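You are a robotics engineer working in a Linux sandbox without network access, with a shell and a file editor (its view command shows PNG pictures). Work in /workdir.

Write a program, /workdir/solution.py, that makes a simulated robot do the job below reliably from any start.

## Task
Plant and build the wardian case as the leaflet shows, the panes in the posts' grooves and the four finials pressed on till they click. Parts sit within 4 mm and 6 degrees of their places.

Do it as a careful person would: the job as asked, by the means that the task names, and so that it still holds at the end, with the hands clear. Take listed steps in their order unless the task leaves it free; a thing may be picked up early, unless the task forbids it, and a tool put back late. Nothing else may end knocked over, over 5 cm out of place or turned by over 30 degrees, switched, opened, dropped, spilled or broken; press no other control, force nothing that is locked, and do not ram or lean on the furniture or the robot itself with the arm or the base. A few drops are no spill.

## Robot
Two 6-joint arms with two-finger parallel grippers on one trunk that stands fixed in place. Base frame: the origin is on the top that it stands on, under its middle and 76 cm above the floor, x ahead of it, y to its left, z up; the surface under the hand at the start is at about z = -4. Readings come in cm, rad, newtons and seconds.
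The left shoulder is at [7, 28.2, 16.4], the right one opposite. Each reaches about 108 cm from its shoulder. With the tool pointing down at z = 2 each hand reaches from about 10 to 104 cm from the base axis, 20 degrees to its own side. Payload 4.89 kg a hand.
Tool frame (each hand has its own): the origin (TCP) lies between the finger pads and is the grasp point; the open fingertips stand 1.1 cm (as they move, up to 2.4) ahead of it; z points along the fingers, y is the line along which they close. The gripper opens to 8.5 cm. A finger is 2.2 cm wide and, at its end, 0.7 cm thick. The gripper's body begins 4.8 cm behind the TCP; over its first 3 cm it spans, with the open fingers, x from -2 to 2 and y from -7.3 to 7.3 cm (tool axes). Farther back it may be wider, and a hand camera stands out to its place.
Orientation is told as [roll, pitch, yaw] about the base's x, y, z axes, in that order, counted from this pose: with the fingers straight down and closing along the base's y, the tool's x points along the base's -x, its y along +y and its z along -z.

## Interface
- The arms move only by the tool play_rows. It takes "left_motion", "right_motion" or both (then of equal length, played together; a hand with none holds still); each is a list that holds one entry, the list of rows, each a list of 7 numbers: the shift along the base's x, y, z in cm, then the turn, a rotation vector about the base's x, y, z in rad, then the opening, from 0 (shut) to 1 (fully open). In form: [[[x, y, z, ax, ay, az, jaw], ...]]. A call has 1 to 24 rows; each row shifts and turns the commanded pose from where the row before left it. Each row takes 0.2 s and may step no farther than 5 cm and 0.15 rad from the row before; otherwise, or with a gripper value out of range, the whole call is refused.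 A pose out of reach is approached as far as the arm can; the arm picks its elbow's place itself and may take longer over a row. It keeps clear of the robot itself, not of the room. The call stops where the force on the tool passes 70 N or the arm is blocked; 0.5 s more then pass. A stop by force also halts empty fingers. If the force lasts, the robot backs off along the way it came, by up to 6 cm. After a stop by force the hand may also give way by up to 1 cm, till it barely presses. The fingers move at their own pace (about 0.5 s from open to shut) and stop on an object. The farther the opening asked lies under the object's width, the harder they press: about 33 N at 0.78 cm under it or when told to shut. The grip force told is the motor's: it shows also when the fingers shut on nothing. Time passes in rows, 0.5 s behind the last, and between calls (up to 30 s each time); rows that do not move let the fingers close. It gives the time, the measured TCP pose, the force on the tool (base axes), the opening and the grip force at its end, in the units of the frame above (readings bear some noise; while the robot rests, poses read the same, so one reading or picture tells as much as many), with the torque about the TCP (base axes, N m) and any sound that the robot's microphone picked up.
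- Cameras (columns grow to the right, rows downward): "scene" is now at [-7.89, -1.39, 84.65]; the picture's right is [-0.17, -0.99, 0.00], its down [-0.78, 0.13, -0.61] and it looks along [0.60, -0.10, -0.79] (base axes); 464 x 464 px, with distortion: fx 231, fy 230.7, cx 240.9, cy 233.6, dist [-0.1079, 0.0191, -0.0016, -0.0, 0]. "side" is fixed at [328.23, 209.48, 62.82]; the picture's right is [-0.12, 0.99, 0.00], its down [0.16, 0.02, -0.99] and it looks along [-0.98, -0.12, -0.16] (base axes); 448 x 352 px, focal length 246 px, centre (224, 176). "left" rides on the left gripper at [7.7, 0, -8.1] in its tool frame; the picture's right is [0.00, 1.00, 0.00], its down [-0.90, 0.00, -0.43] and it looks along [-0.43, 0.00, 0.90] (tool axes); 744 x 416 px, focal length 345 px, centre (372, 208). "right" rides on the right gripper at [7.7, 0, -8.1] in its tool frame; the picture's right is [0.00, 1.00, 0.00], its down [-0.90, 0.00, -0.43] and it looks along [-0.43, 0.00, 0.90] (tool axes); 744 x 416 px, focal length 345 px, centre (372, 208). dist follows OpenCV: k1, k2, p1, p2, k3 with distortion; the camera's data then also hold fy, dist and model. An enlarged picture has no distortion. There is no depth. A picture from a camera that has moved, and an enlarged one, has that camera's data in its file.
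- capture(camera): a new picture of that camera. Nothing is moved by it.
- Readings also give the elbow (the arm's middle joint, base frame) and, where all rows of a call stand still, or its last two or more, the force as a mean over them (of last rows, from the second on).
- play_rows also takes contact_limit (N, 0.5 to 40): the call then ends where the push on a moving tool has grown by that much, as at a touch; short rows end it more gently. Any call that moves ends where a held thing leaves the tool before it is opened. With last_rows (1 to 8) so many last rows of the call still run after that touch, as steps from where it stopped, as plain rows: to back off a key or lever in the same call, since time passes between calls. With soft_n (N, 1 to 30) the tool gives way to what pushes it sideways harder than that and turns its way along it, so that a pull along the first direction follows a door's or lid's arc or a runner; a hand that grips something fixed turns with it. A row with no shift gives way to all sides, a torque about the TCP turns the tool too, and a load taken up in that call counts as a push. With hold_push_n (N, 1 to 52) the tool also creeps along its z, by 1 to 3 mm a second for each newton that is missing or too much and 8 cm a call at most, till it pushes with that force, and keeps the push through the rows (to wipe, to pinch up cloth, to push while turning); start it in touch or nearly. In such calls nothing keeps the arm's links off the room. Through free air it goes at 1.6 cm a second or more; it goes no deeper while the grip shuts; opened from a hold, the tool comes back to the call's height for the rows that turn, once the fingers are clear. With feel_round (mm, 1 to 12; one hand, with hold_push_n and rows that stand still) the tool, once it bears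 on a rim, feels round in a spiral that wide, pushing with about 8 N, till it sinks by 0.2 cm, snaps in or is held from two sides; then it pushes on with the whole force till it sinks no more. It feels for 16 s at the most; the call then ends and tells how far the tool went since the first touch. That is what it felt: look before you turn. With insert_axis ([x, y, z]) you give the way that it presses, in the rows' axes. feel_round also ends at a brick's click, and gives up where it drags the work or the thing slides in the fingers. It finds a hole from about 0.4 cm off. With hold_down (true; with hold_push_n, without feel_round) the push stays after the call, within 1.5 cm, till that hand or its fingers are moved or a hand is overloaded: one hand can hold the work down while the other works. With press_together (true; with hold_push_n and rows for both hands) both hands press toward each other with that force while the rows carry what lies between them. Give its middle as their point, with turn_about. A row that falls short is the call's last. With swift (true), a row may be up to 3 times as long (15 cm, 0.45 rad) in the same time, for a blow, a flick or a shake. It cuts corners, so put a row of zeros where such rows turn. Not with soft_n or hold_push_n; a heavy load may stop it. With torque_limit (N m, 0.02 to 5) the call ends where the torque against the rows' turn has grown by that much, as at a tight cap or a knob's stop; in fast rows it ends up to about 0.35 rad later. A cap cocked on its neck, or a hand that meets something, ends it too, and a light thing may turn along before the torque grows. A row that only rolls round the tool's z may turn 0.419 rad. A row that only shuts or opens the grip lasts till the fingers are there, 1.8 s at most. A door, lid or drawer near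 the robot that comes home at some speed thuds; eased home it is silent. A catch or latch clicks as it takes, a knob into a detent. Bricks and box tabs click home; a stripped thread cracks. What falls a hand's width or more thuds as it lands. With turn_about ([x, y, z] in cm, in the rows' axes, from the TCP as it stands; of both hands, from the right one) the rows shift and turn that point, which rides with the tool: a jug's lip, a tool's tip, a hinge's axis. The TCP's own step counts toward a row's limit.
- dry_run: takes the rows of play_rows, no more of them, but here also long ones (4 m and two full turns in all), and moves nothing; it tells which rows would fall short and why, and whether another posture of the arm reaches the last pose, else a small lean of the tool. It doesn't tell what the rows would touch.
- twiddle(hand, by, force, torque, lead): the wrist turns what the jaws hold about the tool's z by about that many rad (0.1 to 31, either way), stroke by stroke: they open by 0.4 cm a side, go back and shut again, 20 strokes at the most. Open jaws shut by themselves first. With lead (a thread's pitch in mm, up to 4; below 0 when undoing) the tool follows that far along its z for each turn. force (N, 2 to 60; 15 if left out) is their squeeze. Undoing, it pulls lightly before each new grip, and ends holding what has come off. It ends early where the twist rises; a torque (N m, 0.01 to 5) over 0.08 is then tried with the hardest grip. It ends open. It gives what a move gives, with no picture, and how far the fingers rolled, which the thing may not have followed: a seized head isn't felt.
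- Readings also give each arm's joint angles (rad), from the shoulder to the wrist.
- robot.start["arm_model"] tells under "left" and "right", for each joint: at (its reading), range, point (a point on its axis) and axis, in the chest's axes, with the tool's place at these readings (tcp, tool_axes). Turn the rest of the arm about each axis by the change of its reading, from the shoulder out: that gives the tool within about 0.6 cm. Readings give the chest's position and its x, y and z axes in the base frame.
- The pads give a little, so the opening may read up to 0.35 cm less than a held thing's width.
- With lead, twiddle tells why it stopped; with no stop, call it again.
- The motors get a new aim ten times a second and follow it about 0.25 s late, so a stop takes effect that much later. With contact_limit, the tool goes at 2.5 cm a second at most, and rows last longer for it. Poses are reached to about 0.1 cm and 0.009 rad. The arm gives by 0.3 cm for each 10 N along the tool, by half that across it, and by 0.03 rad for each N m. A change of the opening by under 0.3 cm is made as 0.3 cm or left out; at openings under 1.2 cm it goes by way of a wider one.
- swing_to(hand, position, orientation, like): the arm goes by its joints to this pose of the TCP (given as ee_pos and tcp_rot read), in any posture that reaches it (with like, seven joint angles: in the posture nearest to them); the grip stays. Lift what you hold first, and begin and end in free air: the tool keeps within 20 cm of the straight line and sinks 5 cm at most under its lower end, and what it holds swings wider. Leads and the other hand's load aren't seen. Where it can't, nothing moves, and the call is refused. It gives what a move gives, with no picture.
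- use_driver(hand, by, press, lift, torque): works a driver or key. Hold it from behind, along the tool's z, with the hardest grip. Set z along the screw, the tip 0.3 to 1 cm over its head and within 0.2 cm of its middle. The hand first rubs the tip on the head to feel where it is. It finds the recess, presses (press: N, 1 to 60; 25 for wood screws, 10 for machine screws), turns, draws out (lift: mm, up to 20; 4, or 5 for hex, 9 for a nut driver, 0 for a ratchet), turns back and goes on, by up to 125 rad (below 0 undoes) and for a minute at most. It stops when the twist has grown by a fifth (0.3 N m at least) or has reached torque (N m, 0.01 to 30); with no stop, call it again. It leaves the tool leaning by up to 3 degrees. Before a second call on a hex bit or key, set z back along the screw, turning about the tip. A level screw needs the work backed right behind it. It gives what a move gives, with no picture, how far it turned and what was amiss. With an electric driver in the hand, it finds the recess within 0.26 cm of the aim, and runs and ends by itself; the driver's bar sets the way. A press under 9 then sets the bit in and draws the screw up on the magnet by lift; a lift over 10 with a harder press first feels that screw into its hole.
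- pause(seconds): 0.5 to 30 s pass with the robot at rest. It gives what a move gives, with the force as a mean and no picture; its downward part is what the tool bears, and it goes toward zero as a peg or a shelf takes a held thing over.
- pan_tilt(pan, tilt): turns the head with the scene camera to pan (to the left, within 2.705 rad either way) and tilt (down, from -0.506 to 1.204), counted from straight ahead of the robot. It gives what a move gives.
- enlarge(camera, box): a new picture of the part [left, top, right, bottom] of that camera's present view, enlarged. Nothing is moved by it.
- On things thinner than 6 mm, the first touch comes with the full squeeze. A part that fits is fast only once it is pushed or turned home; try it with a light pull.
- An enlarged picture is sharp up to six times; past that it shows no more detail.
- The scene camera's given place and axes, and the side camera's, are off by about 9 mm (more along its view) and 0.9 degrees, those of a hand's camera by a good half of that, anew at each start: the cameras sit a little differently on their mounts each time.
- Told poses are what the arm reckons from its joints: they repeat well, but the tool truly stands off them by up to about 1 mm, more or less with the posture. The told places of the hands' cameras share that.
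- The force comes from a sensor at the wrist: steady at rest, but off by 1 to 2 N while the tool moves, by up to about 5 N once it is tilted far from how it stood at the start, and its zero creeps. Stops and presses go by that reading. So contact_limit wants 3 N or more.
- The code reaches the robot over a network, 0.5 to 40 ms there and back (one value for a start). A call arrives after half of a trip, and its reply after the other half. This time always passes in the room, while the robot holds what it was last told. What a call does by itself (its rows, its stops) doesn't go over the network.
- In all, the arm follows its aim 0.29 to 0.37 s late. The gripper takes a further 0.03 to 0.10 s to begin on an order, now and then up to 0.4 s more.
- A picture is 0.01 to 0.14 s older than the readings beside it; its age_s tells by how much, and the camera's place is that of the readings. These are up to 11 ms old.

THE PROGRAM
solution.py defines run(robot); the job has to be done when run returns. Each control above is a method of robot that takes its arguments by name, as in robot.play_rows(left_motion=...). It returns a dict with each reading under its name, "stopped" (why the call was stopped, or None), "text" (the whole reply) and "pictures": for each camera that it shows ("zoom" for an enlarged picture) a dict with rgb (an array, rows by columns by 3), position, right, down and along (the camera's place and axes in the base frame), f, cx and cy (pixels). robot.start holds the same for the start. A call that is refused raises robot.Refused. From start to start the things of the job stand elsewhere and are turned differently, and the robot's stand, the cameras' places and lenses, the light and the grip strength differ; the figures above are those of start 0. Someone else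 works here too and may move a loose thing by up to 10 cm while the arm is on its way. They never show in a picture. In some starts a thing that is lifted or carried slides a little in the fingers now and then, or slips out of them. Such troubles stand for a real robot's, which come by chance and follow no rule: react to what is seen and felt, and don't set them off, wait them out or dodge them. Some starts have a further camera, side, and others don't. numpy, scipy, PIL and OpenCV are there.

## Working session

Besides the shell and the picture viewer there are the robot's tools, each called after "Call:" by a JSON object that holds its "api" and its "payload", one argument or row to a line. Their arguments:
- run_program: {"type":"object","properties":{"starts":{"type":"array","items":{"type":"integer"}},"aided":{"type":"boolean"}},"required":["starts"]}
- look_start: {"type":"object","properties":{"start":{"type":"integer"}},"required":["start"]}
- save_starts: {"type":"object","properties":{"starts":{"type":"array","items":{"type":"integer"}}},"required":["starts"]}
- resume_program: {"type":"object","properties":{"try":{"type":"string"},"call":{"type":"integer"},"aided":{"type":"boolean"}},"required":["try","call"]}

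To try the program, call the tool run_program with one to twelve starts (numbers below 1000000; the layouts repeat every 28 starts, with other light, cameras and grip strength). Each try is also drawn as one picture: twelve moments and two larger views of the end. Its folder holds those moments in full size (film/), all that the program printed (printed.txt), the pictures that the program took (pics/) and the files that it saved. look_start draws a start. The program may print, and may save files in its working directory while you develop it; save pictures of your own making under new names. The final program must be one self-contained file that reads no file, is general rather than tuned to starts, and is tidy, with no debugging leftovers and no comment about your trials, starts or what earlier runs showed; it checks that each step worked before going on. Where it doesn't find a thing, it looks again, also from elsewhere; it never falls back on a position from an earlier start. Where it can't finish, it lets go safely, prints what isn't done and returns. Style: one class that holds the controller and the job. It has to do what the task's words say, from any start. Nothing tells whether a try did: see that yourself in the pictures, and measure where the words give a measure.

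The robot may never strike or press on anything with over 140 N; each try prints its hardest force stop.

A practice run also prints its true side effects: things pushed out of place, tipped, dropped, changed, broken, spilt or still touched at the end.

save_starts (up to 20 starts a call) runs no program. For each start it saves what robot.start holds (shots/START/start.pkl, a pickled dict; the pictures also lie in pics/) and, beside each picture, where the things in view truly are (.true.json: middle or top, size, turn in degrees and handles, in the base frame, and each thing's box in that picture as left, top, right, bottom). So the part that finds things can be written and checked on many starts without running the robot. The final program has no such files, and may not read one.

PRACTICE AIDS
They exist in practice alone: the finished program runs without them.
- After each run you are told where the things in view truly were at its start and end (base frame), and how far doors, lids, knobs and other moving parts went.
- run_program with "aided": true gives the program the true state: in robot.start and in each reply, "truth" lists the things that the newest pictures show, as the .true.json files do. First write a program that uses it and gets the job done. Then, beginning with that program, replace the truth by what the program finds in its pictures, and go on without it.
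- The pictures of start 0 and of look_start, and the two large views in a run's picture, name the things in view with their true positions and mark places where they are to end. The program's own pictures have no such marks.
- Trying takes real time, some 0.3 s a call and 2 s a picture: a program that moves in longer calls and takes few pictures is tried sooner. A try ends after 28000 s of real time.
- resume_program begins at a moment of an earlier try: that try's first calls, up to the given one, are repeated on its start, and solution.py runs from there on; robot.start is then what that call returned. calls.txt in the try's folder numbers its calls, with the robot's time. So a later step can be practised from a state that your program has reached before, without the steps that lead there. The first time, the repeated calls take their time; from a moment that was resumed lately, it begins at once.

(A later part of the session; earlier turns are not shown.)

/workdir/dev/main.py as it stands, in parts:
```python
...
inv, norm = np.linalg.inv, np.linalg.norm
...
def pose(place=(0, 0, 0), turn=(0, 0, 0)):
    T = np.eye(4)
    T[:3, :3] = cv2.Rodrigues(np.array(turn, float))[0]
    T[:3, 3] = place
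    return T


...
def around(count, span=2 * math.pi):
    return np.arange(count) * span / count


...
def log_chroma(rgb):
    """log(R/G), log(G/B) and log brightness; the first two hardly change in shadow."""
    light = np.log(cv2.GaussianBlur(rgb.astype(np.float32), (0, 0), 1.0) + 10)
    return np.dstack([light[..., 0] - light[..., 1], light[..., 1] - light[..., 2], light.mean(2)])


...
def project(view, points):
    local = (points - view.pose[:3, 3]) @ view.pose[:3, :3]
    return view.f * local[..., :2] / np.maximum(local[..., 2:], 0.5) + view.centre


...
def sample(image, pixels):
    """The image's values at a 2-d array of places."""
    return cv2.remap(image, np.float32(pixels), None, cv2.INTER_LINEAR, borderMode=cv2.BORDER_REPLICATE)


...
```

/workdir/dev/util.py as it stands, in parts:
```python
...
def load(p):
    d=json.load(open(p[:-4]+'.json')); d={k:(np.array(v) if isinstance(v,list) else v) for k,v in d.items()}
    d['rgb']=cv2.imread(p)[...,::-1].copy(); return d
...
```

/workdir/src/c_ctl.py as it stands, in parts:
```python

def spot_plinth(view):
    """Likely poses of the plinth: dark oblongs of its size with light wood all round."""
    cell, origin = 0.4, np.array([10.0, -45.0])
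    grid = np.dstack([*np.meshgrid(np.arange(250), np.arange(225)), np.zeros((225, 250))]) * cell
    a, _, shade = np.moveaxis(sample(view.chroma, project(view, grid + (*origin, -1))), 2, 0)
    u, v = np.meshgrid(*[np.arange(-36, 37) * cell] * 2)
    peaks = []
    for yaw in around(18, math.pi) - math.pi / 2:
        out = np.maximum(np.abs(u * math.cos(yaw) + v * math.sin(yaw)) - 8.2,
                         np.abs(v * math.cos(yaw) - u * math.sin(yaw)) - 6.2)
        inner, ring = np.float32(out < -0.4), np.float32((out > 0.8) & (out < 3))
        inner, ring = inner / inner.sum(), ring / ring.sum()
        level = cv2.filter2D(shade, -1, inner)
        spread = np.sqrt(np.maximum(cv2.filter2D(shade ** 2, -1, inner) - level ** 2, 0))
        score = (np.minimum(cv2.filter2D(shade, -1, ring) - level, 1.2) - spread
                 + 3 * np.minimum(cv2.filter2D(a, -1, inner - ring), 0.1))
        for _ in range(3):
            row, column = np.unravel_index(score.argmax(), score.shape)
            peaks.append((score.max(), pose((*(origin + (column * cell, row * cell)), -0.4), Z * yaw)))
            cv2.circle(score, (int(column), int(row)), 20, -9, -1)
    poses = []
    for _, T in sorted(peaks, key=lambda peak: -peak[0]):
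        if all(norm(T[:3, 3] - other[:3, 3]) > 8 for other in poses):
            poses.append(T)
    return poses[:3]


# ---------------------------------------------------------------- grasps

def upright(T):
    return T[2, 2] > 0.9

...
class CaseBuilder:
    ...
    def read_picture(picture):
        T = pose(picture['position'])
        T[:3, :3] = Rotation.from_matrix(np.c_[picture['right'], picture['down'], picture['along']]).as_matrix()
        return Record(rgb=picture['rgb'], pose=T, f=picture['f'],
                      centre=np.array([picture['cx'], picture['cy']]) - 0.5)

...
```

```bash
cd /workdir && sed -n 291,540p src/c_ctl.py
```

```text
        offset = step_between(self.tool(side), poses[0]) / (len(poses) - 1)
        steps = []
        for a, b in zip(poses, poses[1:]):
            step = step_between(a, b) + offset
            count = math.ceil(max(norm(step[:3]) / 4.5, norm(step[3:]) / 0.14, 1))
            steps += [step / count] * count
        self.play(steps, side)

    def travel(self, goal):
        """Goes to a pose by the lowest way on which the arm and its load keep clear of everything."""
        start, last = self.tool(), self.inverse(goal)
        if last is None:
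            raise Trouble('a pose is out of reach')
        boxes, opening, load = solids(self.obstacles()), self.reply['left_grip_width'], None
        if self.held:
            load = moved(self.grasp, np.vstack([skin(b, 1.5) for b in self.held.shape.boxes]))
        opening = max(opening, self.opening)
        needed = min(2.0, self.room(start, self.joints(), opening, boxes, load=load) - 0.3,
                     self.room(goal, last, opening, boxes, load=load) - 0.3)
        for lift in (0, 3, 6, 10, 15, 20, 26):
            level, stations = min(start[2, 3], goal[2, 3]) + lift, [self.joints()]
            for T in (T for T in (start, goal) if T[2, 3] < level):
                over = (self.inverse(pose((-back, 0, level - T[2, 3])) @ T) for back in (0, 4, 8, 14))
                stations += itertools.islice((joints for joints in over if joints is not None), 1)
            path, poses = self.joint_path(stations + [last])
            if all(self.room(T, joints, opening, boxes, load=load) >= needed for joints, T in zip(path, poses)):
                break
        else:
            raise Trouble('there is no free way')
        self.follow(poses)
        if norm(step_between(self.tool(), goal) * (1, 1, 1, 10, 10, 10)) > 1.5:
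            raise Trouble('the arm fell short of its pose')

    def park_right_arm(self):
        """Folds the right arm low beside the board without drawing its elbow back."""
        now = self.arms['right'].at
        stations = [now, (now[0], 0.09, 2.1, 2.19, math.pi / 2, now[0]), (0, 0.09, 2.15, 2.24, math.pi / 2, 0),
                    (-0.03, 0.09, 2.3, 2.2, math.pi / 2, -1.4)]
        self.follow(self.joint_path(np.array(stations), 'right')[1], 'right')

    # ------------------------------------------------------------ looking

    @staticmethod
    def read_picture(picture):
        T = pose(picture['position'])
        T[:3, :3] = Rotation.from_matrix(np.c_[picture['right'], picture['down'], picture['along']]).as_matrix()
        return Record(rgb=picture['rgb'], pose=T, f=picture['f'],
                      centre=np.array([picture['cx'], picture['cy']]) - 0.5)

    def snap(self, camera, points, most=6.0):
        """A picture, enlarged as far as it still holds the points."""
        lens = self.lenses[camera]
        mount = self.tool() @ lens.pose if camera == 'left' else lens.pose
        pixels = project(Record(pose=mount @ self.mount_error[camera], f=lens.f, centre=lens.centre), points)
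        size = np.array(lens.rgb.shape[1::-1])
        low, high = np.clip(pixels.min(0), 0, size), np.clip(pixels.max(0), 0, size)
        half = size / 2 / np.clip((size / (high - low + 1)).min(), 1, most)
        middle = np.clip((low + high) / 2, half, size - half)
        reply = self.robot.enlarge(camera=camera, box=[int(round(v)) for v in (*(middle - half), *(middle + half))])
        view = self.read_picture(reply['pictures']['zoom'])
        view.camera, view.told, view.maps = camera, view.pose, {}
        view.pose = view.told @ self.mount_error[camera]
        view.soft = cv2.GaussianBlur(view.rgb.astype(np.float32), (0, 0), 0.8)
        view.chroma = log_chroma(view.rgb) - self.board_colour[camera]
        view.balls = self.arm_balls(self.tool(), self.joints())
        view.hand = [(self.tool(), b) for b in hand_shape(round(self.reply['left_grip_width'], 1)).boxes]
        return view

    def aim(self, point, distance, angle, tilt):
        """Points the hand camera at a point, its view tilted from the vertical toward the angle."""
        z = heading(angle) * math.sin(tilt) - Z * math.cos(tilt)
        camera = pose_along(point - distance * z, z, heading(angle + math.pi / 2))
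        self.travel(camera @ inv(self.lenses['left'].pose))

    def match(self, views, part, guesses, reach, slack, frame=None):
        others = self.obstacles(but=part, opaque=True)
        return fit(views, [solids(others + view.hand) for view in views], part.shape, guesses, reach, slack, frame)

    def views_of(self, shape, poses, margin, cameras=('left', 'scene')):
        points = np.vstack([moved(T, shape.corners) for T in poses])
        points = np.vstack([points + margin * way for way in (X, -X, Y, -Y)])
        return [self.snap(camera, points, 4.0 if camera == 'left' else 6.0) for camera in cameras]

    def find_kit(self):
        """Finds the plinth in the scene camera, or else from above, and confirms it from near by."""
        plinth = Record(shape=KINDS['plinth'])
        bench = corners(box((25, 100), 35, (-2, -2)))
        for camera, y in (('scene', 0), ('left', 0), ('left', 20), ('left', -15)):
            if camera == 'left':
                self.aim(np.array([60, y, -2]), 50, -math.pi / 2, 0.1)
            for self.kit in spot_plinth(self.snap(camera, bench)):
                if self.inverse(raised(self.kit @ pose(turn=Y * math.pi), 15)) is None:
                    continue
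                self.aim(self.kit[:3, 3], 30, -math.pi / 2, 0.2)
                view = self.views_of(plinth.shape, [self.kit], 4, ['left'])[0]
                found = fit([view], [solids(view.hand)], plinth.shape,
                            [pose(shift) @ self.kit for shift in itertools.product((-2, 0, 2), (-2, 0, 2), (0,))],
                            (1.2, 1.2, 1, 0, 0, 0.12), (3, 3, 2, 0.01, 0.01, 0.2))
                if found.support > self.SEEN:
                    self.kit = pose(found.pose[:3, 3], Z * math.atan2(found.pose[1, 0], found.pose[0, 0]))
                    return
        raise Trouble('the plinth was not found')

    def calibrate(self):
        """Solves for the plinth's pose and both cameras' mounts from many views of the plinth's rims."""
        shape, lines = KINDS['plinth'], []

        def watch(camera, spread):
            view = self.views_of(shape, [self.kit], 2 + spread, [camera])[0]
            shifts = itertools.product({-spread, 0, spread}, {-spread, 0, spread}, (0,))
            found = fit([view], [solids(view.hand)], shape, [pose(s) @ self.kit for s in shifts],
                        (1.4, 1.4, 0.8, 0, 0, 0.04), (2, 2, 2, 0.02, 0.02, 0.03))
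            lines.extend(found.lines if found.support > self.SEEN else [])

        def residuals(v):
            for line in lines:
                error = v[4:10] if line.view.camera == 'left' else v[10:]
                line.view.pose = line.view.told @ pose(error[:3], error[3:])
            miss = misses(lines, pose(v[:3], Z * v[3])[None])[0] * np.hstack([k.worth for k in lines])
            return np.r_[miss / 0.02, v[4:] / np.repeat((0.4, 0.008, 0.4, 0.008), 3)]

        for along, angle, tilt in ((0, -1.57, 0.44), (-11, -1.57, 0), (11, -1.57, 0), (0, -2.9, 0.44),
                                   (0, 0, 0), (0, 0, 0.8), (0, 0, 0.44), (0, 1.4, 0.44)):
            self.aim(self.kit[:3, 3] + along * X, 27, angle, tilt)
            watch('left', 0)
        self.aim(self.kit[:3, 3] + (-10, 22, 0), 35, 0, 0.44)
        watch('scene', 2.5)
        if len(lines) < 6 or lines[-1].view.camera != 'scene':
            raise Trouble('the cameras could not be calibrated')
        first = np.r_[self.kit[:3, 3], math.atan2(self.kit[1, 0], self.kit[0, 0]), np.zeros(12)]
        v = least_squares(residuals, first, loss='soft_l1', x_scale='jac').x
        self.kit = pose(v[:3], Z * v[3])
        self.mount_error = {'left': pose(v[4:7], v[7:10]), 'scene': pose(v[10:13], v[13:])}
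        wood = moved(self.kit, skin(box((-16, 12), (-9, 9), (BOARD, BOARD)), 1.0))
        wood = wood[np.abs((wood - self.kit[:3, 3]) @ self.kit[:3, 0]) > 9.5]
        for camera in self.lenses:
            seen = np.vstack([sample(k.view.chroma, project(k.view, wood)[None])[0]
                              for k in lines if k.view.camera == camera])
            self.board_colour[camera][:2] = np.median(seen[seen[:, 2] >= np.median(seen[:, 2]), :2], 0)

    def levels(self, place):
        """The heights of the tops on which a thing near this place may rest."""
        x, y, _ = moved(inv(self.kit), place)
        found = []
        for top in TOPS[::-1]:
            inside = min(x - top[0, 0], top[1, 0] - x, y - top[0, 1], top[1, 1] - y)
            if inside > -2.0:
                found.append(self.kit[2, 3] + top[1, 2])
            if inside > 2.0:
                break
        return found

    def resting_poses(self, shape, view, pixel):
        """The ways in which a part that shows at this pixel may stand or lie."""
        poses = []
        for level in self.levels(on_level(view, pixel, self.kit[2, 3] + BOARD + 1)):
            if shape.spins != 4:
                foot = on_level(view, pixel, level + shape.middle[2]) - shape.middle
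                poses += [pose(foot, Z * a) for a in around(1 if shape.spins == 24 else 12, math.pi)]
            if shape.radius:
                place = on_level(view, pixel, level + shape.radius) - shape.radius * Z
                poses += [lying(shape, place, a) for a in around(10)]
        return poses

    def lacking(self, name):
        return len(dict(STEPS)[name]) - sum(p.name == name for p in self.parts)

    def survey(self, needed=()):
        """Looks over the board from above for the parts not yet seated; again if needed ones lack."""
        views = []
        for shift in ((0, 0, 0), (11, 4, 0), (-6, -5, 0)):
            for x, y in ((-32, 5), (-32, -14), (-8, -14), (16, -14), (16, 5), (-8, 5)):
                point = moved(self.kit, np.add((x, y, BOARD), shift))
                try:
                    self.aim(point, 36, *((0, 0.3) if point[0] > 75 else (-math.pi / 2, 0)))
                except Trouble:
                    continue
                views.append(self.snap('left', point + corners(box(15, 14, 0))))
            self.parts = [p for p in self.parts if p.seated]
            self.find_parts(views)
            if not any(self.lacking(name) for name in needed):
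                return

    def find_parts(self, views):
        def candidate(name, guesses, reach):
            part = Record(name=name, shape=KINDS[name], seated=False)
            middle = moved(guesses[0], part.shape.middle)
            off_centre = [np.abs(project(v, middle) / v.rgb.shape[1::-1] - 0.5).max() for v in views]
            near = [views[i] for i in np.argsort(off_centre)[:3] if off_centre[i] < 0.5]
            found = self.match(near, part, guesses, reach, (3, 3, 0.1, 0.01, 0.01, 0.5))
            part.pose, part.support = found.pose, found.support
            return part

        def accept(candidates):
            for part in sorted(candidates, key=lambda p: -p.support):
                middle = moved(part.pose, part.shape.middle)[None]
                if part.support > self.SEEN and self.lacking(part.name) and (
                        gaps(middle, solids(self.obstacles())).min() > 0.1):
                    self.parts.append(part)

        for name, places in STORES.items():
            if self.lacking(name):
                accept([candidate(name, [self.kit @ pose(p)], (0.6, 0.6, 0, 0, 0, 0.03)) for p in places])
        for name in ('frame', 'roof', *POTS, 'post', 'finial'):
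            shape, tried, candidates = KINDS[name], [], []
            for view in views if self.lacking(name) else ():
                explained = [moved(p.pose, corners(b + np.array([[-0.3], [0.3]])))
                             for p in self.parts for b in p.shape.boxes]
                for pixel in blobs(view, shape.pieces[0][1], explained, 0.6 * (view.f / 36) ** 2):
                    guesses = self.resting_poses(shape, view, pixel)
                    place = on_level(view, pixel, self.kit[2, 3] + BOARD + 1)
                    if guesses and all(norm(place - other) > 1.0 for other in tried):
                        tried.append(place)
                        spread = 1.0 if name == 'finial' else 2.2
                        turn = 0.35 if shape.radius else 0.14
                        candidates.append(candidate(name, guesses, (spread, spread, 0, 0, 0, turn)))
            accept(candidates)

    def locate(self, part):
        """Measures a resting part from near by; tells by how much it is off from where it was thought."""
        shape, guesses = part.shape, [part.pose]
        middle = moved(part.pose, shape.middle)
        if not upright(part.pose):
            guesses.append(pose(middle, Z * math.pi) @ pose(-middle) @ part.pose)
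        if shape.spins == 24 and not part.seated:
            floor = lowest(shape, part.pose)
            guesses += [raised(T, z - floor) for z in self.levels(middle) if abs(z - floor) > 0.6 for T in guesses]
        turn = 0.0 if shape.spins == 24 and upright(part.pose) else 0.2
        found = self.match(self.views_of(shape, [part.pose], 2.0), part, guesses,
                           (1.2, 1.2, 0.1, 0, 0, turn), (2, 2, 0.08, 0.005, 0.005, turn + 0.001))
        if found.support < self.SEEN:
            raise Trouble(f'the {part.name} is not where it was')
        shift = norm(moved(found.pose, shape.corners) - moved(part.pose, shape.corners), axis=1).max()
        part.pose = found.pose
        return shift

    def measure_held(self):
        """Measures how the part lies in the fingers; tells how far it has slid since the last time."""
        part, tool = self.held, self.tool()
        expected = tool @ self.grasp
        guesses = [raised(expected, -slid) for slid in (0, 1, 2, 3)]
        twist = 0.02 if part.name == 'post' or 'pane' in part.name else 0.1
        found = self.match(self.views_of(part.shape, [guesses[0], guesses[2]], 1.0), part, guesses,
                           (0.6, 0.1, 0.6, 0.02, 0.15, twist), (1, 0.08, 1, 0.02, 0.15, twist), tool @ pose(1.5 * Z))
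        if found.support < self.SEEN - 0.1:
            raise Trouble(f'the {part.name} does not show in the fingers')
        part.pose, self.grasp = found.pose, inv(tool) @ found.pose
        return norm(found.pose[:3, 3] - expected[:3, 3])
```

```bash
cd /workdir && cat src/d_job.py src/hooks.py src/x_survey.py src/build.sh
```

```text
    # ------------------------------------------------------------ handling

    def take(self, part, goals):
        """Grips a part in a way that suits the goals, looking again on the way to it."""
        for _ in range(4):
            plan = self.plan(part, goals)
            if not plan:
                raise Trouble(f'there is no room to take the {part.name}')
            grasp, self.opening = inv(plan.tool) @ part.pose, plan.opening
            self.travel(raised(plan.tool, self.HOVER))
            if self.locate(part) > 0.7:
                continue
            tool = part.pose @ inv(grasp)
            self.straight(raised(tool, self.HOVER - 0.5))
            touched = self.straight(raised(tool, 1.0), 0.5, contact_limit=4)
            if not touched:
                self.settle(raised(tool, 1.0))
                touched = self.lower(1.0, 4) and self.tool()[2, 3] > tool[2, 3] + 0.3
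            if touched or self.locate(part) > 0.5:
                self.straight(raised(self.tool(), self.HOVER))
                continue
            if abs(self.set_jaws(0.0) - plan.width) > 0.1 + 0.15 * plan.width:
                self.set_jaws(plan.opening)
                raise Trouble(f'the fingers missed the {part.name}')
            self.held, self.grasp = part, inv(tool) @ part.pose
            return
        raise Trouble(f'the {part.name} could not be reached')

    def release(self):
        part, self.held = self.held, None
        self.set_jaws(self.reply['left_grip_width'] + 1.3)
        self.straight(raised(self.tool(), 1.0), 0.5)
        self.straight(raised(self.tool(), self.HOVER - 1.0))
        return part

    def pick_up(self, part, goals):
        """Takes a part and lifts it; one that has slid far is set back and taken afresh."""
        for _ in range(4):
            self.take(part, goals)
            start = self.tool()
            self.straight(raised(start, 2.0), 0.5)
            self.straight(raised(start, self.HOVER), 1.5)
            if self.measure_held() < 1.2:
                return
            rest = start @ self.grasp
            self.straight(raised(start, 4.5))
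            self.lower(4.5, 4, 0.1)
            part.pose = self.tool() @ self.grasp
            self.release()
        raise Trouble(f'the {part.name} keeps sliding in the fingers')

    def show_held(self, seat):
        """Holds the part well over its seat, turned so that the scene camera sees much of it."""
        shape, lens, ways = self.held.shape, self.lenses['scene'], []
        others = self.obstacles(opaque=True)
        load = moved(self.grasp, np.vstack([skin(b, 1.5) for b in shape.boxes]))
        for angle in (0, 0.7, -0.7, 1.4, -1.4):
            for height in np.arange(shape.entry + 3.5, 22, 2.0):
                T = raised(pose(seat[:3, 3], Z * angle) @ pose(-seat[:3, 3]) @ seat, height)
                tool = T @ inv(self.grasp)
                joints = self.inverse(tool)
                if joints is None:
                    break
                if self.room(tool, joints, shape.width, solids(self.obstacles()), load=load) > 2.5:
                    view = Record(**vars(lens), balls=self.arm_balls(tool, joints))
                    hand = [(tool, b) for b in hand_shape(round(shape.width, 1)).boxes]
                    shown = len(outline(view, shape, T, solids(others + hand), 0.2).points)
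                    face_on = 0.4 + abs(tool[:3, 1] @ lens.pose[:3, 2])
                    ways.append(((5 + shown) * face_on * (1 - 0.05 * np.abs(joints - self.joints()).max()), tool))
                    break
        if not ways:
            raise Trouble(f'there is no room over the seat of the {self.held.name}')
        self.travel(max(ways, key=lambda way: way[0])[1])

    def off_seat(self, part, seat):
        """How far the part is beside and over its seat, and how much it leans."""
        shift = part.pose[:3, 3] - seat[:3, 3]
        return norm(shift[:2]), shift[2], norm(np.cross(part.pose[:3, 2], seat[:3, 2]))

    def put(self, goals):
        """Lowers the held part into one of the goals, feels it seat, and lets go.  Returns the seat."""
        part, boxes = self.held, solids(self.obstacles())
        for aside in ((0, 0), (0, 0), (0.15, 0), (-0.15, 0), (0, 0.15), (0, -0.15)):
            plan = self.plan_put(part, self.grasp, goals, boxes)
            if plan:
                self.show_held(plan.seat)
                self.measure_held()
                plan = (self.plan_put(part, self.grasp, [plan.seat], boxes, spin=False)
                        or self.plan_put(part, self.grasp, goals, boxes))
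            if not plan:
                raise Trouble(f'there is no room to set the {part.name} down')
            seat = plan.seat
            above = part.shape.entry + 0.5 if upright(seat) else 0.8
            tool = pose((*aside, above)) @ seat @ inv(self.grasp)
            self.travel(raised(tool, 3.0))
            if not self.straight(tool, 0.3, contact_limit=4):
                self.settle(tool, self.grasp[:3, 3])
                self.lower(above + 0.4, 6, 1.5)
            self.measure_held()
            beside, over, _ = self.off_seat(part, seat)
            if beside < 0.4 and over < max(0.35, 0.45 * (above - 0.5)):
                self.release()
                part.pose = seat
                return seat
            self.straight(raised(self.tool(), above + 3.0 - over), 0.7)
        raise Trouble(f'the {part.name} does not go into its seat')

    def free_places(self, part, standing):
        """Poses for the part on the open end of the board, the roomiest places first."""
        boxes = solids(self.obstacles(but=part)[len(TOPS) - 1:])
        grid = moved(self.kit, np.array(list(itertools.product(range(-34, -13, 2), range(-16, 7, 2), [BOARD]))))
        worth = np.minimum(gaps(grid + Z, boxes).min(0), 9) - 0.02 * norm(grid - part.pose[:3, 3], axis=1)
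        places = []
        for place in grid[np.argsort(-worth)]:
            if all(norm(place - other) > 5 for other in places):
                places.append(place)
        if standing:
            return [pose(place) for place in places[:3]]
        return [lying(part.shape, place, a) for place in places[:2] for a in around(8)]

    def set_aside(self, part, seats, boxes=None):
        """Moves a part to an open place from which it can be brought to its seat."""
        for standing in (True, False) if part.name != 'finial' or upright(part.pose) else (False,):
            if part.name == 'post' and standing:
                continue
            goals = (T for T in self.free_places(part, standing)
                     if self.plan(Record(name=part.name, shape=part.shape, pose=T), seats, boxes))
            goals = list(itertools.islice(goals, 3))
            if goals and self.plan(part, goals):
                self.pick_up(part, goals)
                self.put(goals)
                return True
        return False

    # ------------------------------------------------------------ the job

    def open_seats(self, name):
        """The seats for parts of this kind that are still empty."""
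        seats = [self.kit @ T for T in dict(STEPS)[name]]
        frames = [p.pose for p in self.parts if p.name == 'frame' and p.seated]
        if frames and name == 'roof':
            seats = [pose((*frames[0][:2, 3], seats[0][2, 3]), Z * math.atan2(frames[0][1, 0], frames[0][0, 0]))]
        return [T for T in seats if not any(p.seated and p.name == name and norm(p.pose[:3, 3] - T[:3, 3]) < 2
                                            for p in self.parts)]

    def make_room(self):
        """Moves away the finials that the built case would shut in."""
        built = [Record(shape=KINDS[name], pose=self.kit @ T) for name, seats in STEPS[:7] for T in seats]
        staying = [p for p in self.parts if p.name in ('finial', 'roof')]
        for part in [p for p in staying if p.name == 'finial']:
            everything, self.parts = self.parts, staying
            boxes = solids(self.obstacles(but=part, more=built))
            self.parts = everything
            later = self.plan(part, None, boxes)
            if not later or later.worth < 0.3:
                self.set_aside(part, self.open_seats('finial'), boxes)

    def check_seated(self, part, seat):
        """Looks at a part that was let go in its seat."""
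        found = self.match(self.views_of(part.shape, [seat], 2.0), part, [seat],
                           (0.3, 0.3, 0.5, 0.03, 0.03, 0.03), (0.3, 0.3, 0.5, 0.03, 0.03, 0.03))
        if found.support > self.SEEN - 0.1:
            part.pose = found.pose
        part.seated = True

    def click_home(self, part):
        """Takes a finial that sits on its pin from above, and presses it down until it clicks."""
        self.take(part, None)
        for force in (22, 30, 38):
            if 'snap' not in self.sounds:
                self.play([(0, 0, -0.08, 0, 0, 0)] * 24, contact_limit=force)
        self.release()
        if 'snap' not in self.sounds:
            raise Trouble('a finial did not click')

    def seat_one(self, name):
        """Brings one part of this kind to its seat, or at least to where it can be taken for that."""
        seats = self.open_seats(name)
        loose = sorted((p for p in self.parts if p.name == name and not p.seated), key=lambda p: p.pose[0, 3])
        if not loose:
            raise Trouble(f'no {name} was found')
        for part in loose:
            if self.plan(part, seats):
                self.pick_up(part, seats)
                self.sounds = ''
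                seat = self.put(seats)
                self.check_seated(part, seat)
                if name == 'finial':
                    self.click_home(part)
                return
        if not any(part.shape.radius and self.set_aside(part, seats) for part in loose):
            raise Trouble(f'there is no room to take the {name}')

    def back_off(self):
        """Sets down whatever is still held, and rises clear."""
        if self.held and self.reply['left_grip_width'] > 0.5 * self.held.shape.width:
            self.lower(25, 4, 0.1)
        self.held = None
        self.set_jaws(self.reply['left_grip_width'] + 1.3)
        self.straight(raised(self.tool(), self.HOVER))

    def persist(self, finished, action, needed):
        """Repeats an action until its aim is met; after a trouble it looks the board over anew."""
        troubles = 0
        for _ in range(24):
            if finished():
                return
            try:
                action()
            except Trouble as trouble:
                print('trouble:', trouble)
                troubles += 1
                self.back_off()
                if troubles > 6:
                    raise
                self.survey(needed)
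        raise Trouble('the work makes no headway')

    def build(self):
        self.park_right_arm()
        self.find_kit()
        self.calibrate()
        self.survey(dict(STEPS))
        self.make_room()
        for name, _ in STEPS:
            self.persist(lambda: not self.open_seats(name), lambda: self.seat_one(name), [name])

    def run(self):
        try:
            self.build()
        except (Trouble, self.robot.Refused) as trouble:
            undone = ', '.join(name for name, _ in STEPS if self.open_seats(name))
            print(f'stopped: {trouble}; not done: {undone}')


def run(robot):
    CaseBuilder(robot).run()


# ======== dev hooks
import pickle as _pk, time as _tm, traceback as _tb
np.set_printoptions(precision=2,suppress=True,linewidth=200)
_LF=open('log.txt','w'); _S=Record(me=None,views=[],fits=[],truth=[],depth=0,t0=_tm.process_time())
def L(*a): print('%6.1f'%(_S.me.reply['time_s'] if _S.me else 0),' '*_S.depth+' '.join(map(str,a)),file=_LF,flush=True)
def _dump(): _pk.dump(dict(views=_S.views,fits=_S.fits,kit=_S.me.kit),open('log.pkl','wb'))
class _Robot:
    def __init__(s,r): s._r=r; s.start=r.start; s.Refused=r.Refused; s.n=0
    def __getattr__(s,k):
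        def f(**a):
            r=getattr(s._r,k)(**a); s.n+=1
            if 'truth' in r and k=='enlarge': _S.truth=r['truth']
            if k=='play_rows':
                x={q:v for q,v in r.items() if not q.startswith(('time_s','left_','right_','chest','head ','stopped','text','pictures','truth','left joints','right joints','stops so far'))}
                if x or r['stopped']: L('EV',s.n,str(r['stopped'])[:75],x,r['left_ee_pos'],'F',r['left_ft_force'],'w',r['left_grip_width'])
            return r
        return f
_snap=CaseBuilder.snap
def snap(self,*a,**k):
    v=_snap(self,*a,**k); v.id=len(_S.views); v.truth=_S.truth
    _S.views.append(dict({q:getattr(v,q) for q in('pose','told','f','centre','camera','balls','hand','truth')},ref=self.board_colour[v.camera].copy(),call=self.robot.n)); return v
CaseBuilder.snap=snap
_fit=fit
_NM={'red pot':'nerve','green pot':'fern','yellow pot':'pep','long pane':'long glass','short pane':'short glass'}
_H={'post':5.85,'long pane':4.2,'short pane':4.2,'frame':0.4,'roof':3.2,'finial':1.35,'red pot':3.0,'green pot':3.4,'yellow pot':3.1,'plinth':-1.2,'pin':0}
def fit(views,blockers,shape,guesses,reach,slack,frame=None):
    t=_tm.process_time(); r=_fit(views,blockers,shape,guesses,reach,slack,frame); name=[k for k,v in KINDS.items() if v is shape][0]
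    c=moved(r.pose,Z*_H[name]); T=[t for v in views for t in v.truth if _NM.get(name,name) in t['name']]; e=''
    if T: T=min(T,key=lambda t:norm(c-t['centre'])); e='err %s tyaw %s tilt %s'%(c-T['centre'],T['yaw'],T['tilt'])
    _S.fits.append(dict(name=name,views=[v.id for v in views],blockers=[vars(b) for b in blockers],guesses=guesses,reach=reach,slack=slack,frame=frame,pose=r.pose,support=r.support,truth=T,caller=_tb.extract_stack()[-3].name))
    ax=r.pose[:3,0 if upright(r.pose) else 2]
    L('fit#%d'%(len(_S.fits)-1),name,'sup %.2f'%r.support,[len(k.points) for k in r.lines],c,'yaw %.1f tilt %.1f'%(math.degrees(math.atan2(ax[1],ax[0])),math.degrees(math.acos(min(1,r.pose[2,2])))),e,'%.1fs'%(_tm.process_time()-t))
    return r
def _wrap(n):
    f=getattr(CaseBuilder,n)
    def g(self,*a,**k):
        L(n,'call',self.robot.n,*[getattr(x,'name',x) for x in a if isinstance(x,(str,Record)) and (isinstance(x,str) or hasattr(x,'name'))]); _S.depth+=1
        try: r=f(self,*a,**k)
        except Trouble as e: L('TROUBLE',n,e); raise
        finally: _S.depth-=1
        if n=='calibrate': L('kit',self.kit[:3,3],'yaw %.2f'%math.degrees(self.kit[1,0]),{k:(v[:3,3],np.degrees(cv2.Rodrigues(v[:3,:3])[0].ravel())) for k,v in self.mount_error.items()},self.board_colour)
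        if n=='survey': L('parts',[(p.name,moved(p.pose,p.shape.middle).round(1).tolist()) for p in self.parts if not p.seated and p.name not in STORES],'lacking',{n:self.lacking(n) for n,_ in STEPS if self.lacking(n)})
        if n=='take': L(' tool',self.tool()[:3,3],'z',self.tool()[:3,2],'x',self.tool()[:3,0],'w',self.reply['left_grip_width'],self.reply['left_grip_force'])
        if n in('seat_one','survey'): _dump()
        return r
    setattr(CaseBuilder,n,g)
for _n in ('find_kit','calibrate','survey','take','put','set_aside','seat_one','click_home','back_off','check_seated','make_room'): _wrap(_n)
def run(robot):
    me=_S.me=CaseBuilder(_Robot(robot))
    try: me.run()
    finally: _dump(); L('cpu',_tm.process_time()-_S.t0)
def _b(self):
    self.park_right_arm(); self.find_kit(); self.calibrate(); self.survey()
CaseBuilder.build=_b
#!/bin/bash
cd /workdir/src; cat a_geom.py b_vis.py c_ctl.py d_job.py > ../dev/main.py
if [ "$1" = final ]; then cp ../dev/main.py ../solution.py; else cat ../dev/main.py hooks.py $1 > ../solution.py; fi
python3 -m py_compile ../solution.py
```

```bash
cd /workdir && cat dev/mont.py dev/util.py && ls shots/0 shots/0/pics && python3 dev/mont.py /tmp/a.png 4 0 shots/{0,3,5,8,12,17,20,26}/pics/*scene.png && python3 -c "
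import pickle
s=pickle.load(open('shots/0/start.pkl','rb'))
print({k:v for k,v in s['pictures']['scene'].items() if k!='rgb'})"
```

```text
import sys,cv2,numpy as np
out,cols,rot=sys.argv[1],int(sys.argv[2]),int(sys.argv[3]); fs=sys.argv[4:]
ims=[cv2.imread(f) for f in fs]
if rot: ims=[i[::-1,::-1] for i in ims]
h=max(i.shape[0] for i in ims); w=max(i.shape[1] for i in ims)
rows=-(-len(ims)//cols); M=np.zeros((rows*h,cols*w,3),np.uint8)
for k,i in enumerate(ims):
    i=i.copy(); cv2.putText(i,fs[k].split('/')[-1][:-4],(3,14),0,0.45,(0,255,255),1)
    M[k//cols*h:k//cols*h+i.shape[0],k%cols*w:k%cols*w+i.shape[1]]=i
cv2.imwrite(out,M); print(M.shape)
import json,cv2,numpy as np
def load(p):
    d=json.load(open(p[:-4]+'.json')); d={k:(np.array(v) if isinstance(v,list) else v) for k,v in d.items()}
    d['rgb']=cv2.imread(p)[...,::-1].copy(); return d
def ray(d,u,v):
    K=np.array([[d['f'],0,d['cx']],[0,d.get('fy',d['f']),d['cy']],[0,0,1.]])
    x,y=cv2.undistortPoints(np.array([[[u,v]]],float),K,d.get('dist',np.zeros(5)))[0,0]
    r=d['right']*x+d['down']*y+d['along']; return d['position'],r/np.linalg.norm(r)
def tri(rays):
    A=sum(np.eye(3)-np.outer(r,r) for p,r in rays); b=sum((np.eye(3)-np.outer(r,r))@p for p,r in rays)
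    X=np.linalg.solve(A,b); return X,[round(float(np.linalg.norm(np.cross(X-p,r))),2) for p,r in rays]
def onz(d,u,v,z):
    p,r=ray(d,u,v); return p+r*(z-p[2])/r[2]
shots/0:
pics
start.pkl

shots/0/pics:
000_left.json
000_left.png
000_left.true.json
000_right.json
000_right.png
000_right.true.json
000_scene.json
000_scene.png
000_scene.true.json
000_side.json
000_side.png
000_side.true.json
(928, 1856, 3)
{'position': array([-7.89, -1.39, 84.65]), 'right': array([-0.168 , -0.9858,  0.    ]), 'down': array([-0.7828,  0.1334, -0.6079]), 'along': array([ 0.5992, -0.1021, -0.794 ]), 'f': 231.0, 'cx': 240.9, 'cy': 233.6, 'fy': 230.7, 'dist': array([-0.1079,  0.0191, -0.0016, -0.    ,  0.    ]), 'model': 'radial', 'age_s': 0.081}
```

View /tmp/a.png

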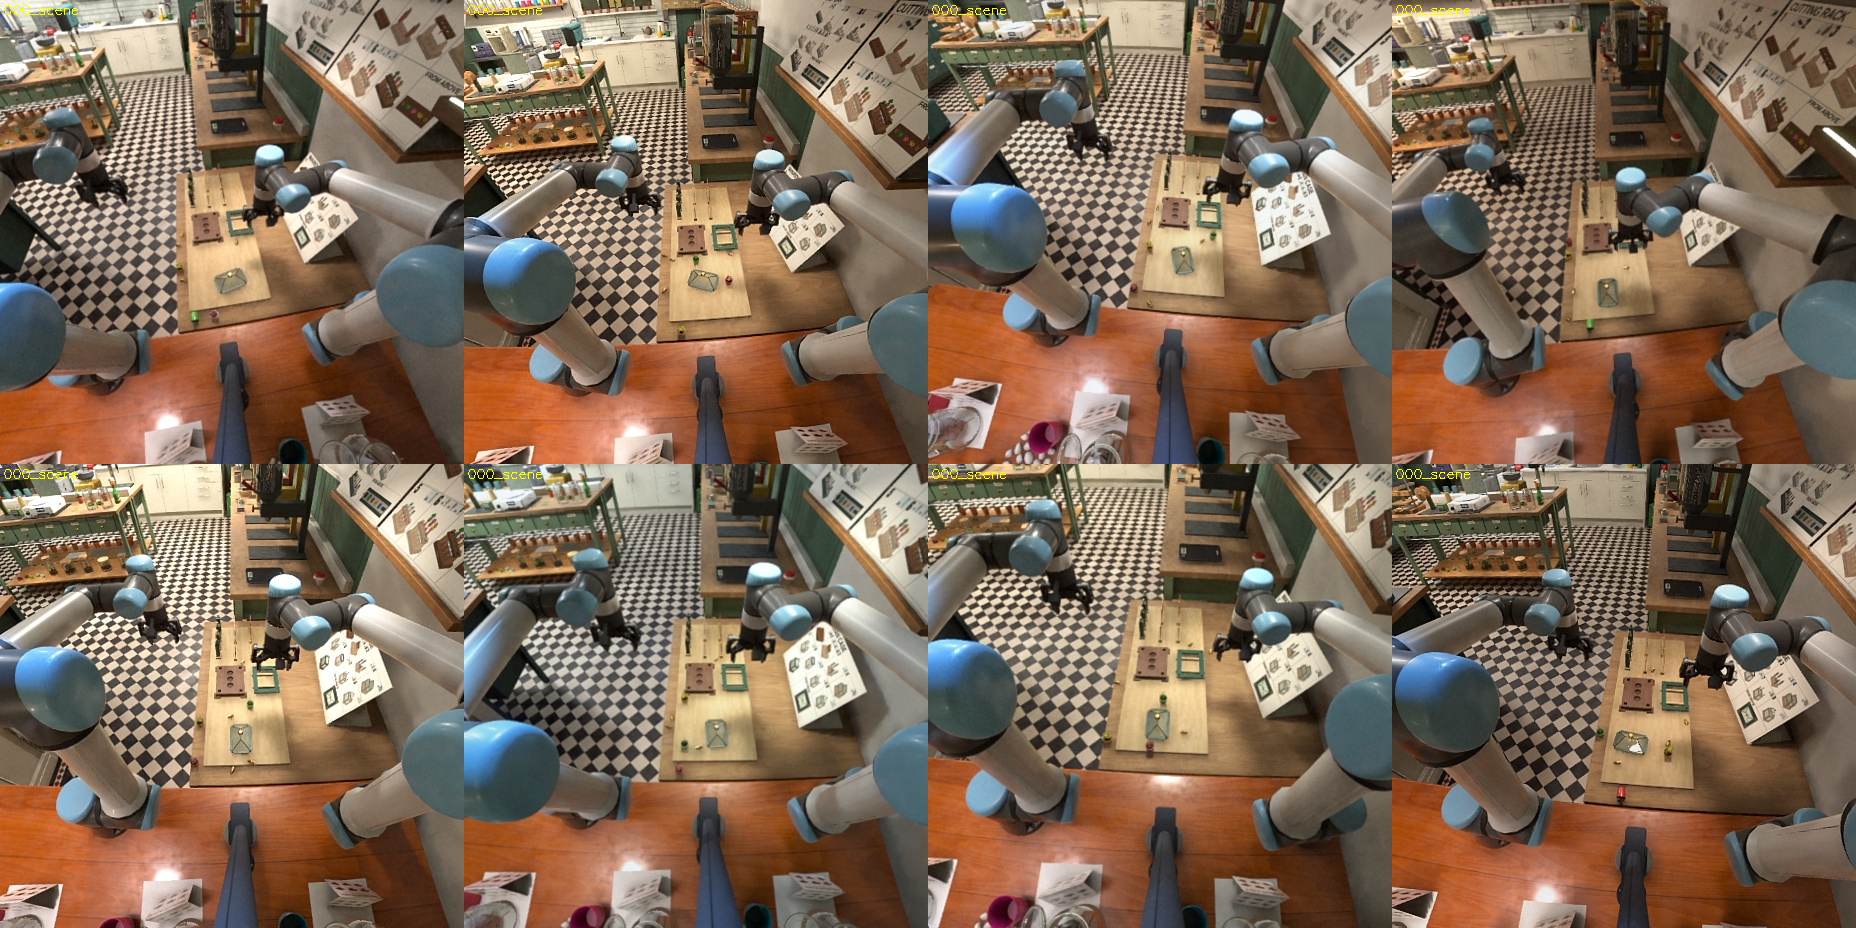

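```bash
cd /workdir && python3 - <<'E'
import re
s=open('src/c_ctl.py').read()
a=s.index('def spot_plinth'); b=s.index('# ---------------------------------------------------------------- grasps')
new='''def spot_plinth(view):
    """Likely poses of the plinth: oblongs of its size, darker and redder than the wood on all sides."""
    cell, origin = 0.4, np.array([10.0, -45.0])
    grid = np.dstack([*np.meshgrid(np.arange(250), np.arange(225)), np.zeros((225, 250))]) * cell
    a, b, shade = np.moveaxis(sample(view.chroma, project(view, grid + (*origin, -1))), 2, 0)
    u, v = np.meshgrid(*[np.arange(-36, 37) * cell] * 2)
    peaks = []

    def mean(field, mask):
        return cv2.filter2D(field, -1, np.float32(mask / mask.sum()))

    for yaw in around(18, math.pi) - math.pi / 2:
        x, y = u * math.cos(yaw) + v * math.sin(yaw), v * math.cos(yaw) - u * math.sin(yaw)
        inner = (np.abs(x) < 7.8) & (np.abs(y) < 5.8)
        sides = [(np.abs(s * x - 10.4) < 1.2) & (np.abs(y) < 6) for s in (1, -1)]
        sides += [(np.abs(s * y - 8.2) < 1.2) & (np.abs(x) < 8) for s in (1, -1)]
        red, dark = mean(a - b, inner), mean(-shade, inner)
        score = sum(np.minimum(np.minimum(red - mean(a - b, side), 0.5 * (dark + mean(shade, side))), 0.2)
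                    for side in sides) - np.sqrt(np.abs(mean((a - b) ** 2, inner) - red ** 2))
        for _ in range(3):
            row, column = np.unravel_index(score.argmax(), score.shape)
            peaks.append((score.max(), pose((*(origin + (column * cell, row * cell)), -0.4), Z * yaw)))
            cv2.circle(score, (int(column), int(row)), 20, -9, -1)
    poses = []
    for _, T in sorted(peaks, key=lambda peak: -peak[0]):
        if all(norm(T[:3, 3] - other[:3, 3]) > 8 for other in poses):
            poses.append(T)
    return poses[:3]


'''
open('src/c_ctl.py','w').write(s[:a]+'\n\n'[:0]+new+s[b:])
E
src/build.sh x_survey.py; cd dev; python3 - <<'E'
from main import *
import pickle,time,json
np.set_printoptions(precision=1,suppress=True)
for S in list(range(32)):
    st=pickle.load(open(f'../shots/{S}/start.pkl','rb'))
    v=CaseBuilder.read_picture(st['pictures']['scene']); v.chroma=log_chroma(v.rgb)
    t=time.time(); P=spot_plinth(v)
    print(S,[(T[:2,3].round(1).tolist(),round(math.degrees(math.atan2(T[1,0],T[0,0])))) for T in P[:2]],round(time.time()-t,1))
E
```

```text
0 [([62.8, 3.0], 0), ([71.2, -30.6], 20)] 1.0
1 [([59.6, 2.6], 0), ([65.2, -23.8], 60)] 1.1
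2 [([61.2, 1.4], 0), ([71.2, -28.6], -90)] 1.1
3 [([61.6, 1.0], 0), ([72.4, -29.4], -90)] 1.0
4 [([61.2, 3.8], 0), ([109.6, -29.0], -60)] 0.9
5 [([62.4, 3.8], 0), ([107.2, -29.0], 60)] 0.8
6 [([65.6, 3.4], 0), ([32.4, 20.6], -80)] 1.1
7 [([60.8, 2.2], 0), ([10.0, -19.0], -90)] 1.0
8 [([62.0, 9.0], 0), ([67.2, -9.0], -10)] 1.1
9 [([62.0, 6.6], 0), ([68.4, -24.2], 80)] 0.7
10 [([61.2, 3.0], 0), ([68.4, -24.6], -60)] 1.0
11 [([60.4, 1.8], 0), ([84.0, -25.0], 70)] 1.0
12 [([61.6, 3.0], 0), ([82.4, -23.0], -50)] 1.2
13 [([60.4, 2.2], 0), ([70.0, -24.6], 80)] 1.1
14 [([65.6, 2.2], 10), ([34.0, 21.8], -80)] 0.9
15 [([61.6, 1.8], 0), ([109.6, -31.0], -60)] 0.9
16 [([62.8, 3.4], 0), ([84.4, -27.8], 30)] 0.9
17 [([62.4, 1.8], 10), ([108.8, -30.2], -60)] 1.1
18 [([60.0, 3.0], 0), ([74.8, -22.2], -50)] 1.0
19 [([60.8, 8.2], 0), ([68.8, -12.6], -80)] 1.1
20 [([68.0, 9.8], 0), ([86.4, -27.4], -70)] 1.1
21 [([59.2, 9.4], 10), ([80.8, -16.2], 70)] 0.9
22 [([61.2, 3.0], 0), ([108.4, -33.8], 50)] 0.9
23 [([62.0, 2.2], 0), ([66.4, -25.0], 60)] 0.9
24 [([60.4, 4.2], 0), ([10.0, -17.8], -90)] 0.9
25 [([59.2, 2.6], 0), ([65.6, -25.4], -60)] 0.9
26 [([62.8, 4.6], 0), ([106.8, -35.4], 60)] 0.9
27 [([62.4, 1.8], 0), ([94.4, -31.8], 60)] 0.9
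28 [([59.2, 1.4], 0), ([31.2, 20.6], -10)] 0.9
29 [([63.6, 3.4], 0), ([10.0, -20.2], 0)] 0.9
30 [([58.8, 5.0], 0), ([72.0, -21.0], -50)] 0.9
31 [([62.4, 1.8], 0), ([68.0, -29.4], 80)] 0.9
```

Call:
{"api": "run_program", "payload": {
  "starts": [0,3],
  "aided": true
}}

```text
start 0: the program ran to its end; ended at 59 s after 32 calls; force stops 0; side effects: none; picture: runs/014_start0/film.png
truly, at the start (base frame, cm): potted nerve plant middle [20.4, 3.9, -1.0], turned 92.0 degrees; potted fern middle [19.2, 11.3, -2.5], turned 94.0 degrees; potted peperomia middle [42.2, 15.9, -0.9], turned 42.0 degrees; corner post middle [97.0, 9.0, 3.1], turned 180.0 degrees; corner post middle [90.8, 9.0, 3.1], turned 180.0 degrees; corner post middle [84.6, 9.0, 3.1], turned 180.0 degrees; corner post middle [78.4, 9.0, 3.1], turned 180.0 degrees; short glass pane middle [80.3, -7.3, 1.4], turned 180.0 degrees; short glass pane middle [80.3, 0.7, 1.4], turned 180.0 degrees; top frame middle [62.5, -12.6, -1.2], turned 180.0 degrees; glazed roof middle [33.5, -4.1, 0.4], turned -76.0 degrees; brass finial middle [52.0, -9.7, -2.1], turned 81.0 degrees; brass finial middle [61.1, 15.0, -3.2], turned -31.0 degrees; brass finial middle [55.1, 16.6, -3.2], turned -123.0 degrees; wardian case leaflet middle [58.1, -45.3, 9.3], turned -176.0 degrees; wardian case board middle [62.5, -2.8, -2.5], turned 180.0 degrees
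truly, at the end (base frame, cm): potted nerve plant middle [20.4, 3.9, -1.0], turned 92.0 degrees; potted fern middle [19.2, 11.3, -2.5], turned 94.0 degrees; potted peperomia middle [42.2, 15.9, -0.9], turned 42.0 degrees; corner post middle [97.0, 9.0, 3.1], turned 180.0 degrees; corner post middle [90.8, 9.0, 3.1], turned 180.0 degrees; corner post middle [84.6, 9.0, 3.1], turned 180.0 degrees; corner post middle [78.4, 9.0, 3.1], turned 180.0 degrees; short glass pane middle [80.3, -7.3, 1.4], turned 180.0 degrees; short glass pane middle [80.3, 0.7, 1.4], turned 180.0 degrees; top frame middle [62.5, -12.6, -1.2], turned 180.0 degrees; glazed roof middle [33.5, -4.1, 0.4], turned -76.0 degrees; brass finial middle [52.0, -9.7, -2.1], turned 81.0 degrees; brass finial middle [61.1, 15.0, -3.2], turned -31.0 degrees; brass finial middle [37.2, 15.0, -3.2], turned -110.0 degrees; brass finial middle [55.1, 16.6, -3.2], turned -123.0 degrees; wardian case leaflet middle [58.1, -45.3, 9.3], turned -176.0 degrees

start 3: the program ran to its end; ended at 60 s after 32 calls; force stops 0; side effects: none; picture: runs/014_start3/film.png
truly, at the start (base frame, cm): potted nerve plant middle [38.2, -11.5, 0.2], turned -99.0 degrees; potted fern middle [49.7, 1.5, 0.6], turned 80.0 degrees; potted peperomia middle [19.3, 8.5, -0.9], turned -153.0 degrees; corner post middle [97.0, 9.0, 3.1], turned 180.0 degrees; corner post middle [90.8, 9.0, 3.1], turned 180.0 degrees; corner post middle [84.6, 9.0, 3.1], turned 180.0 degrees; corner post middle [78.4, 9.0, 3.1], turned 180.0 degrees; long glass pane middle [94.3, 0.7, 1.4], turned 180.0 degrees; short glass pane middle [80.3, -7.3, 1.4], turned 180.0 degrees; short glass pane middle [80.3, 0.7, 1.4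], turned 180.0 degrees; top frame middle [62.5, -12.6, -1.2], turned 180.0 degrees; glazed roof middle [40.2, -1.1, 0.4], turned -109.0 degrees; brass finial middle [52.8, -14.1, -2.0], turned 110.0 degrees; brass finial middle [51.6, 12.4, -2.0], turned 63.0 degrees; brass finial middle [54.8, 15.8, -3.2], turned -124.0 degrees; brass finial middle [36.9, 15.7, -3.3], turned 50.0 degrees
truly, at the end (base frame, cm): potted nerve plant middle [38.2, -11.5, 0.2], turned -99.0 degrees; potted fern middle [49.7, 1.5, 0.6], turned 80.0 degrees; potted peperomia middle [19.3, 8.5, -0.9], turned -153.0 degrees; corner post middle [97.0, 9.0, 3.1], turned 180.0 degrees; corner post middle [90.8, 9.0, 3.1], turned 180.0 degrees; corner post middle [84.6, 9.0, 3.1], turned 180.0 degrees; corner post middle [78.4, 9.0, 3.1], turned 180.0 degrees; long glass pane middle [94.3, 0.7, 1.4], turned 180.0 degrees; short glass pane middle [80.3, -7.3, 1.4], turned 180.0 degrees; short glass pane middle [80.3, 0.7, 1.4], turned 180.0 degrees; top frame middle [62.5, -12.6, -1.2], turned 180.0 degrees; glazed roof middle [40.2, -1.1, 0.4], turned -109.0 degrees; brass finial middle [52.8, -14.1, -2.0], turned 110.0 degrees; brass finial middle [51.6, 12.4, -2.0], turned 63.0 degrees; brass finial middle [54.8, 15.8, -3.2], turned -124.0 degrees; brass finial middle [36.9, 15.7, -3.3], turned 50.0 degrees
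```

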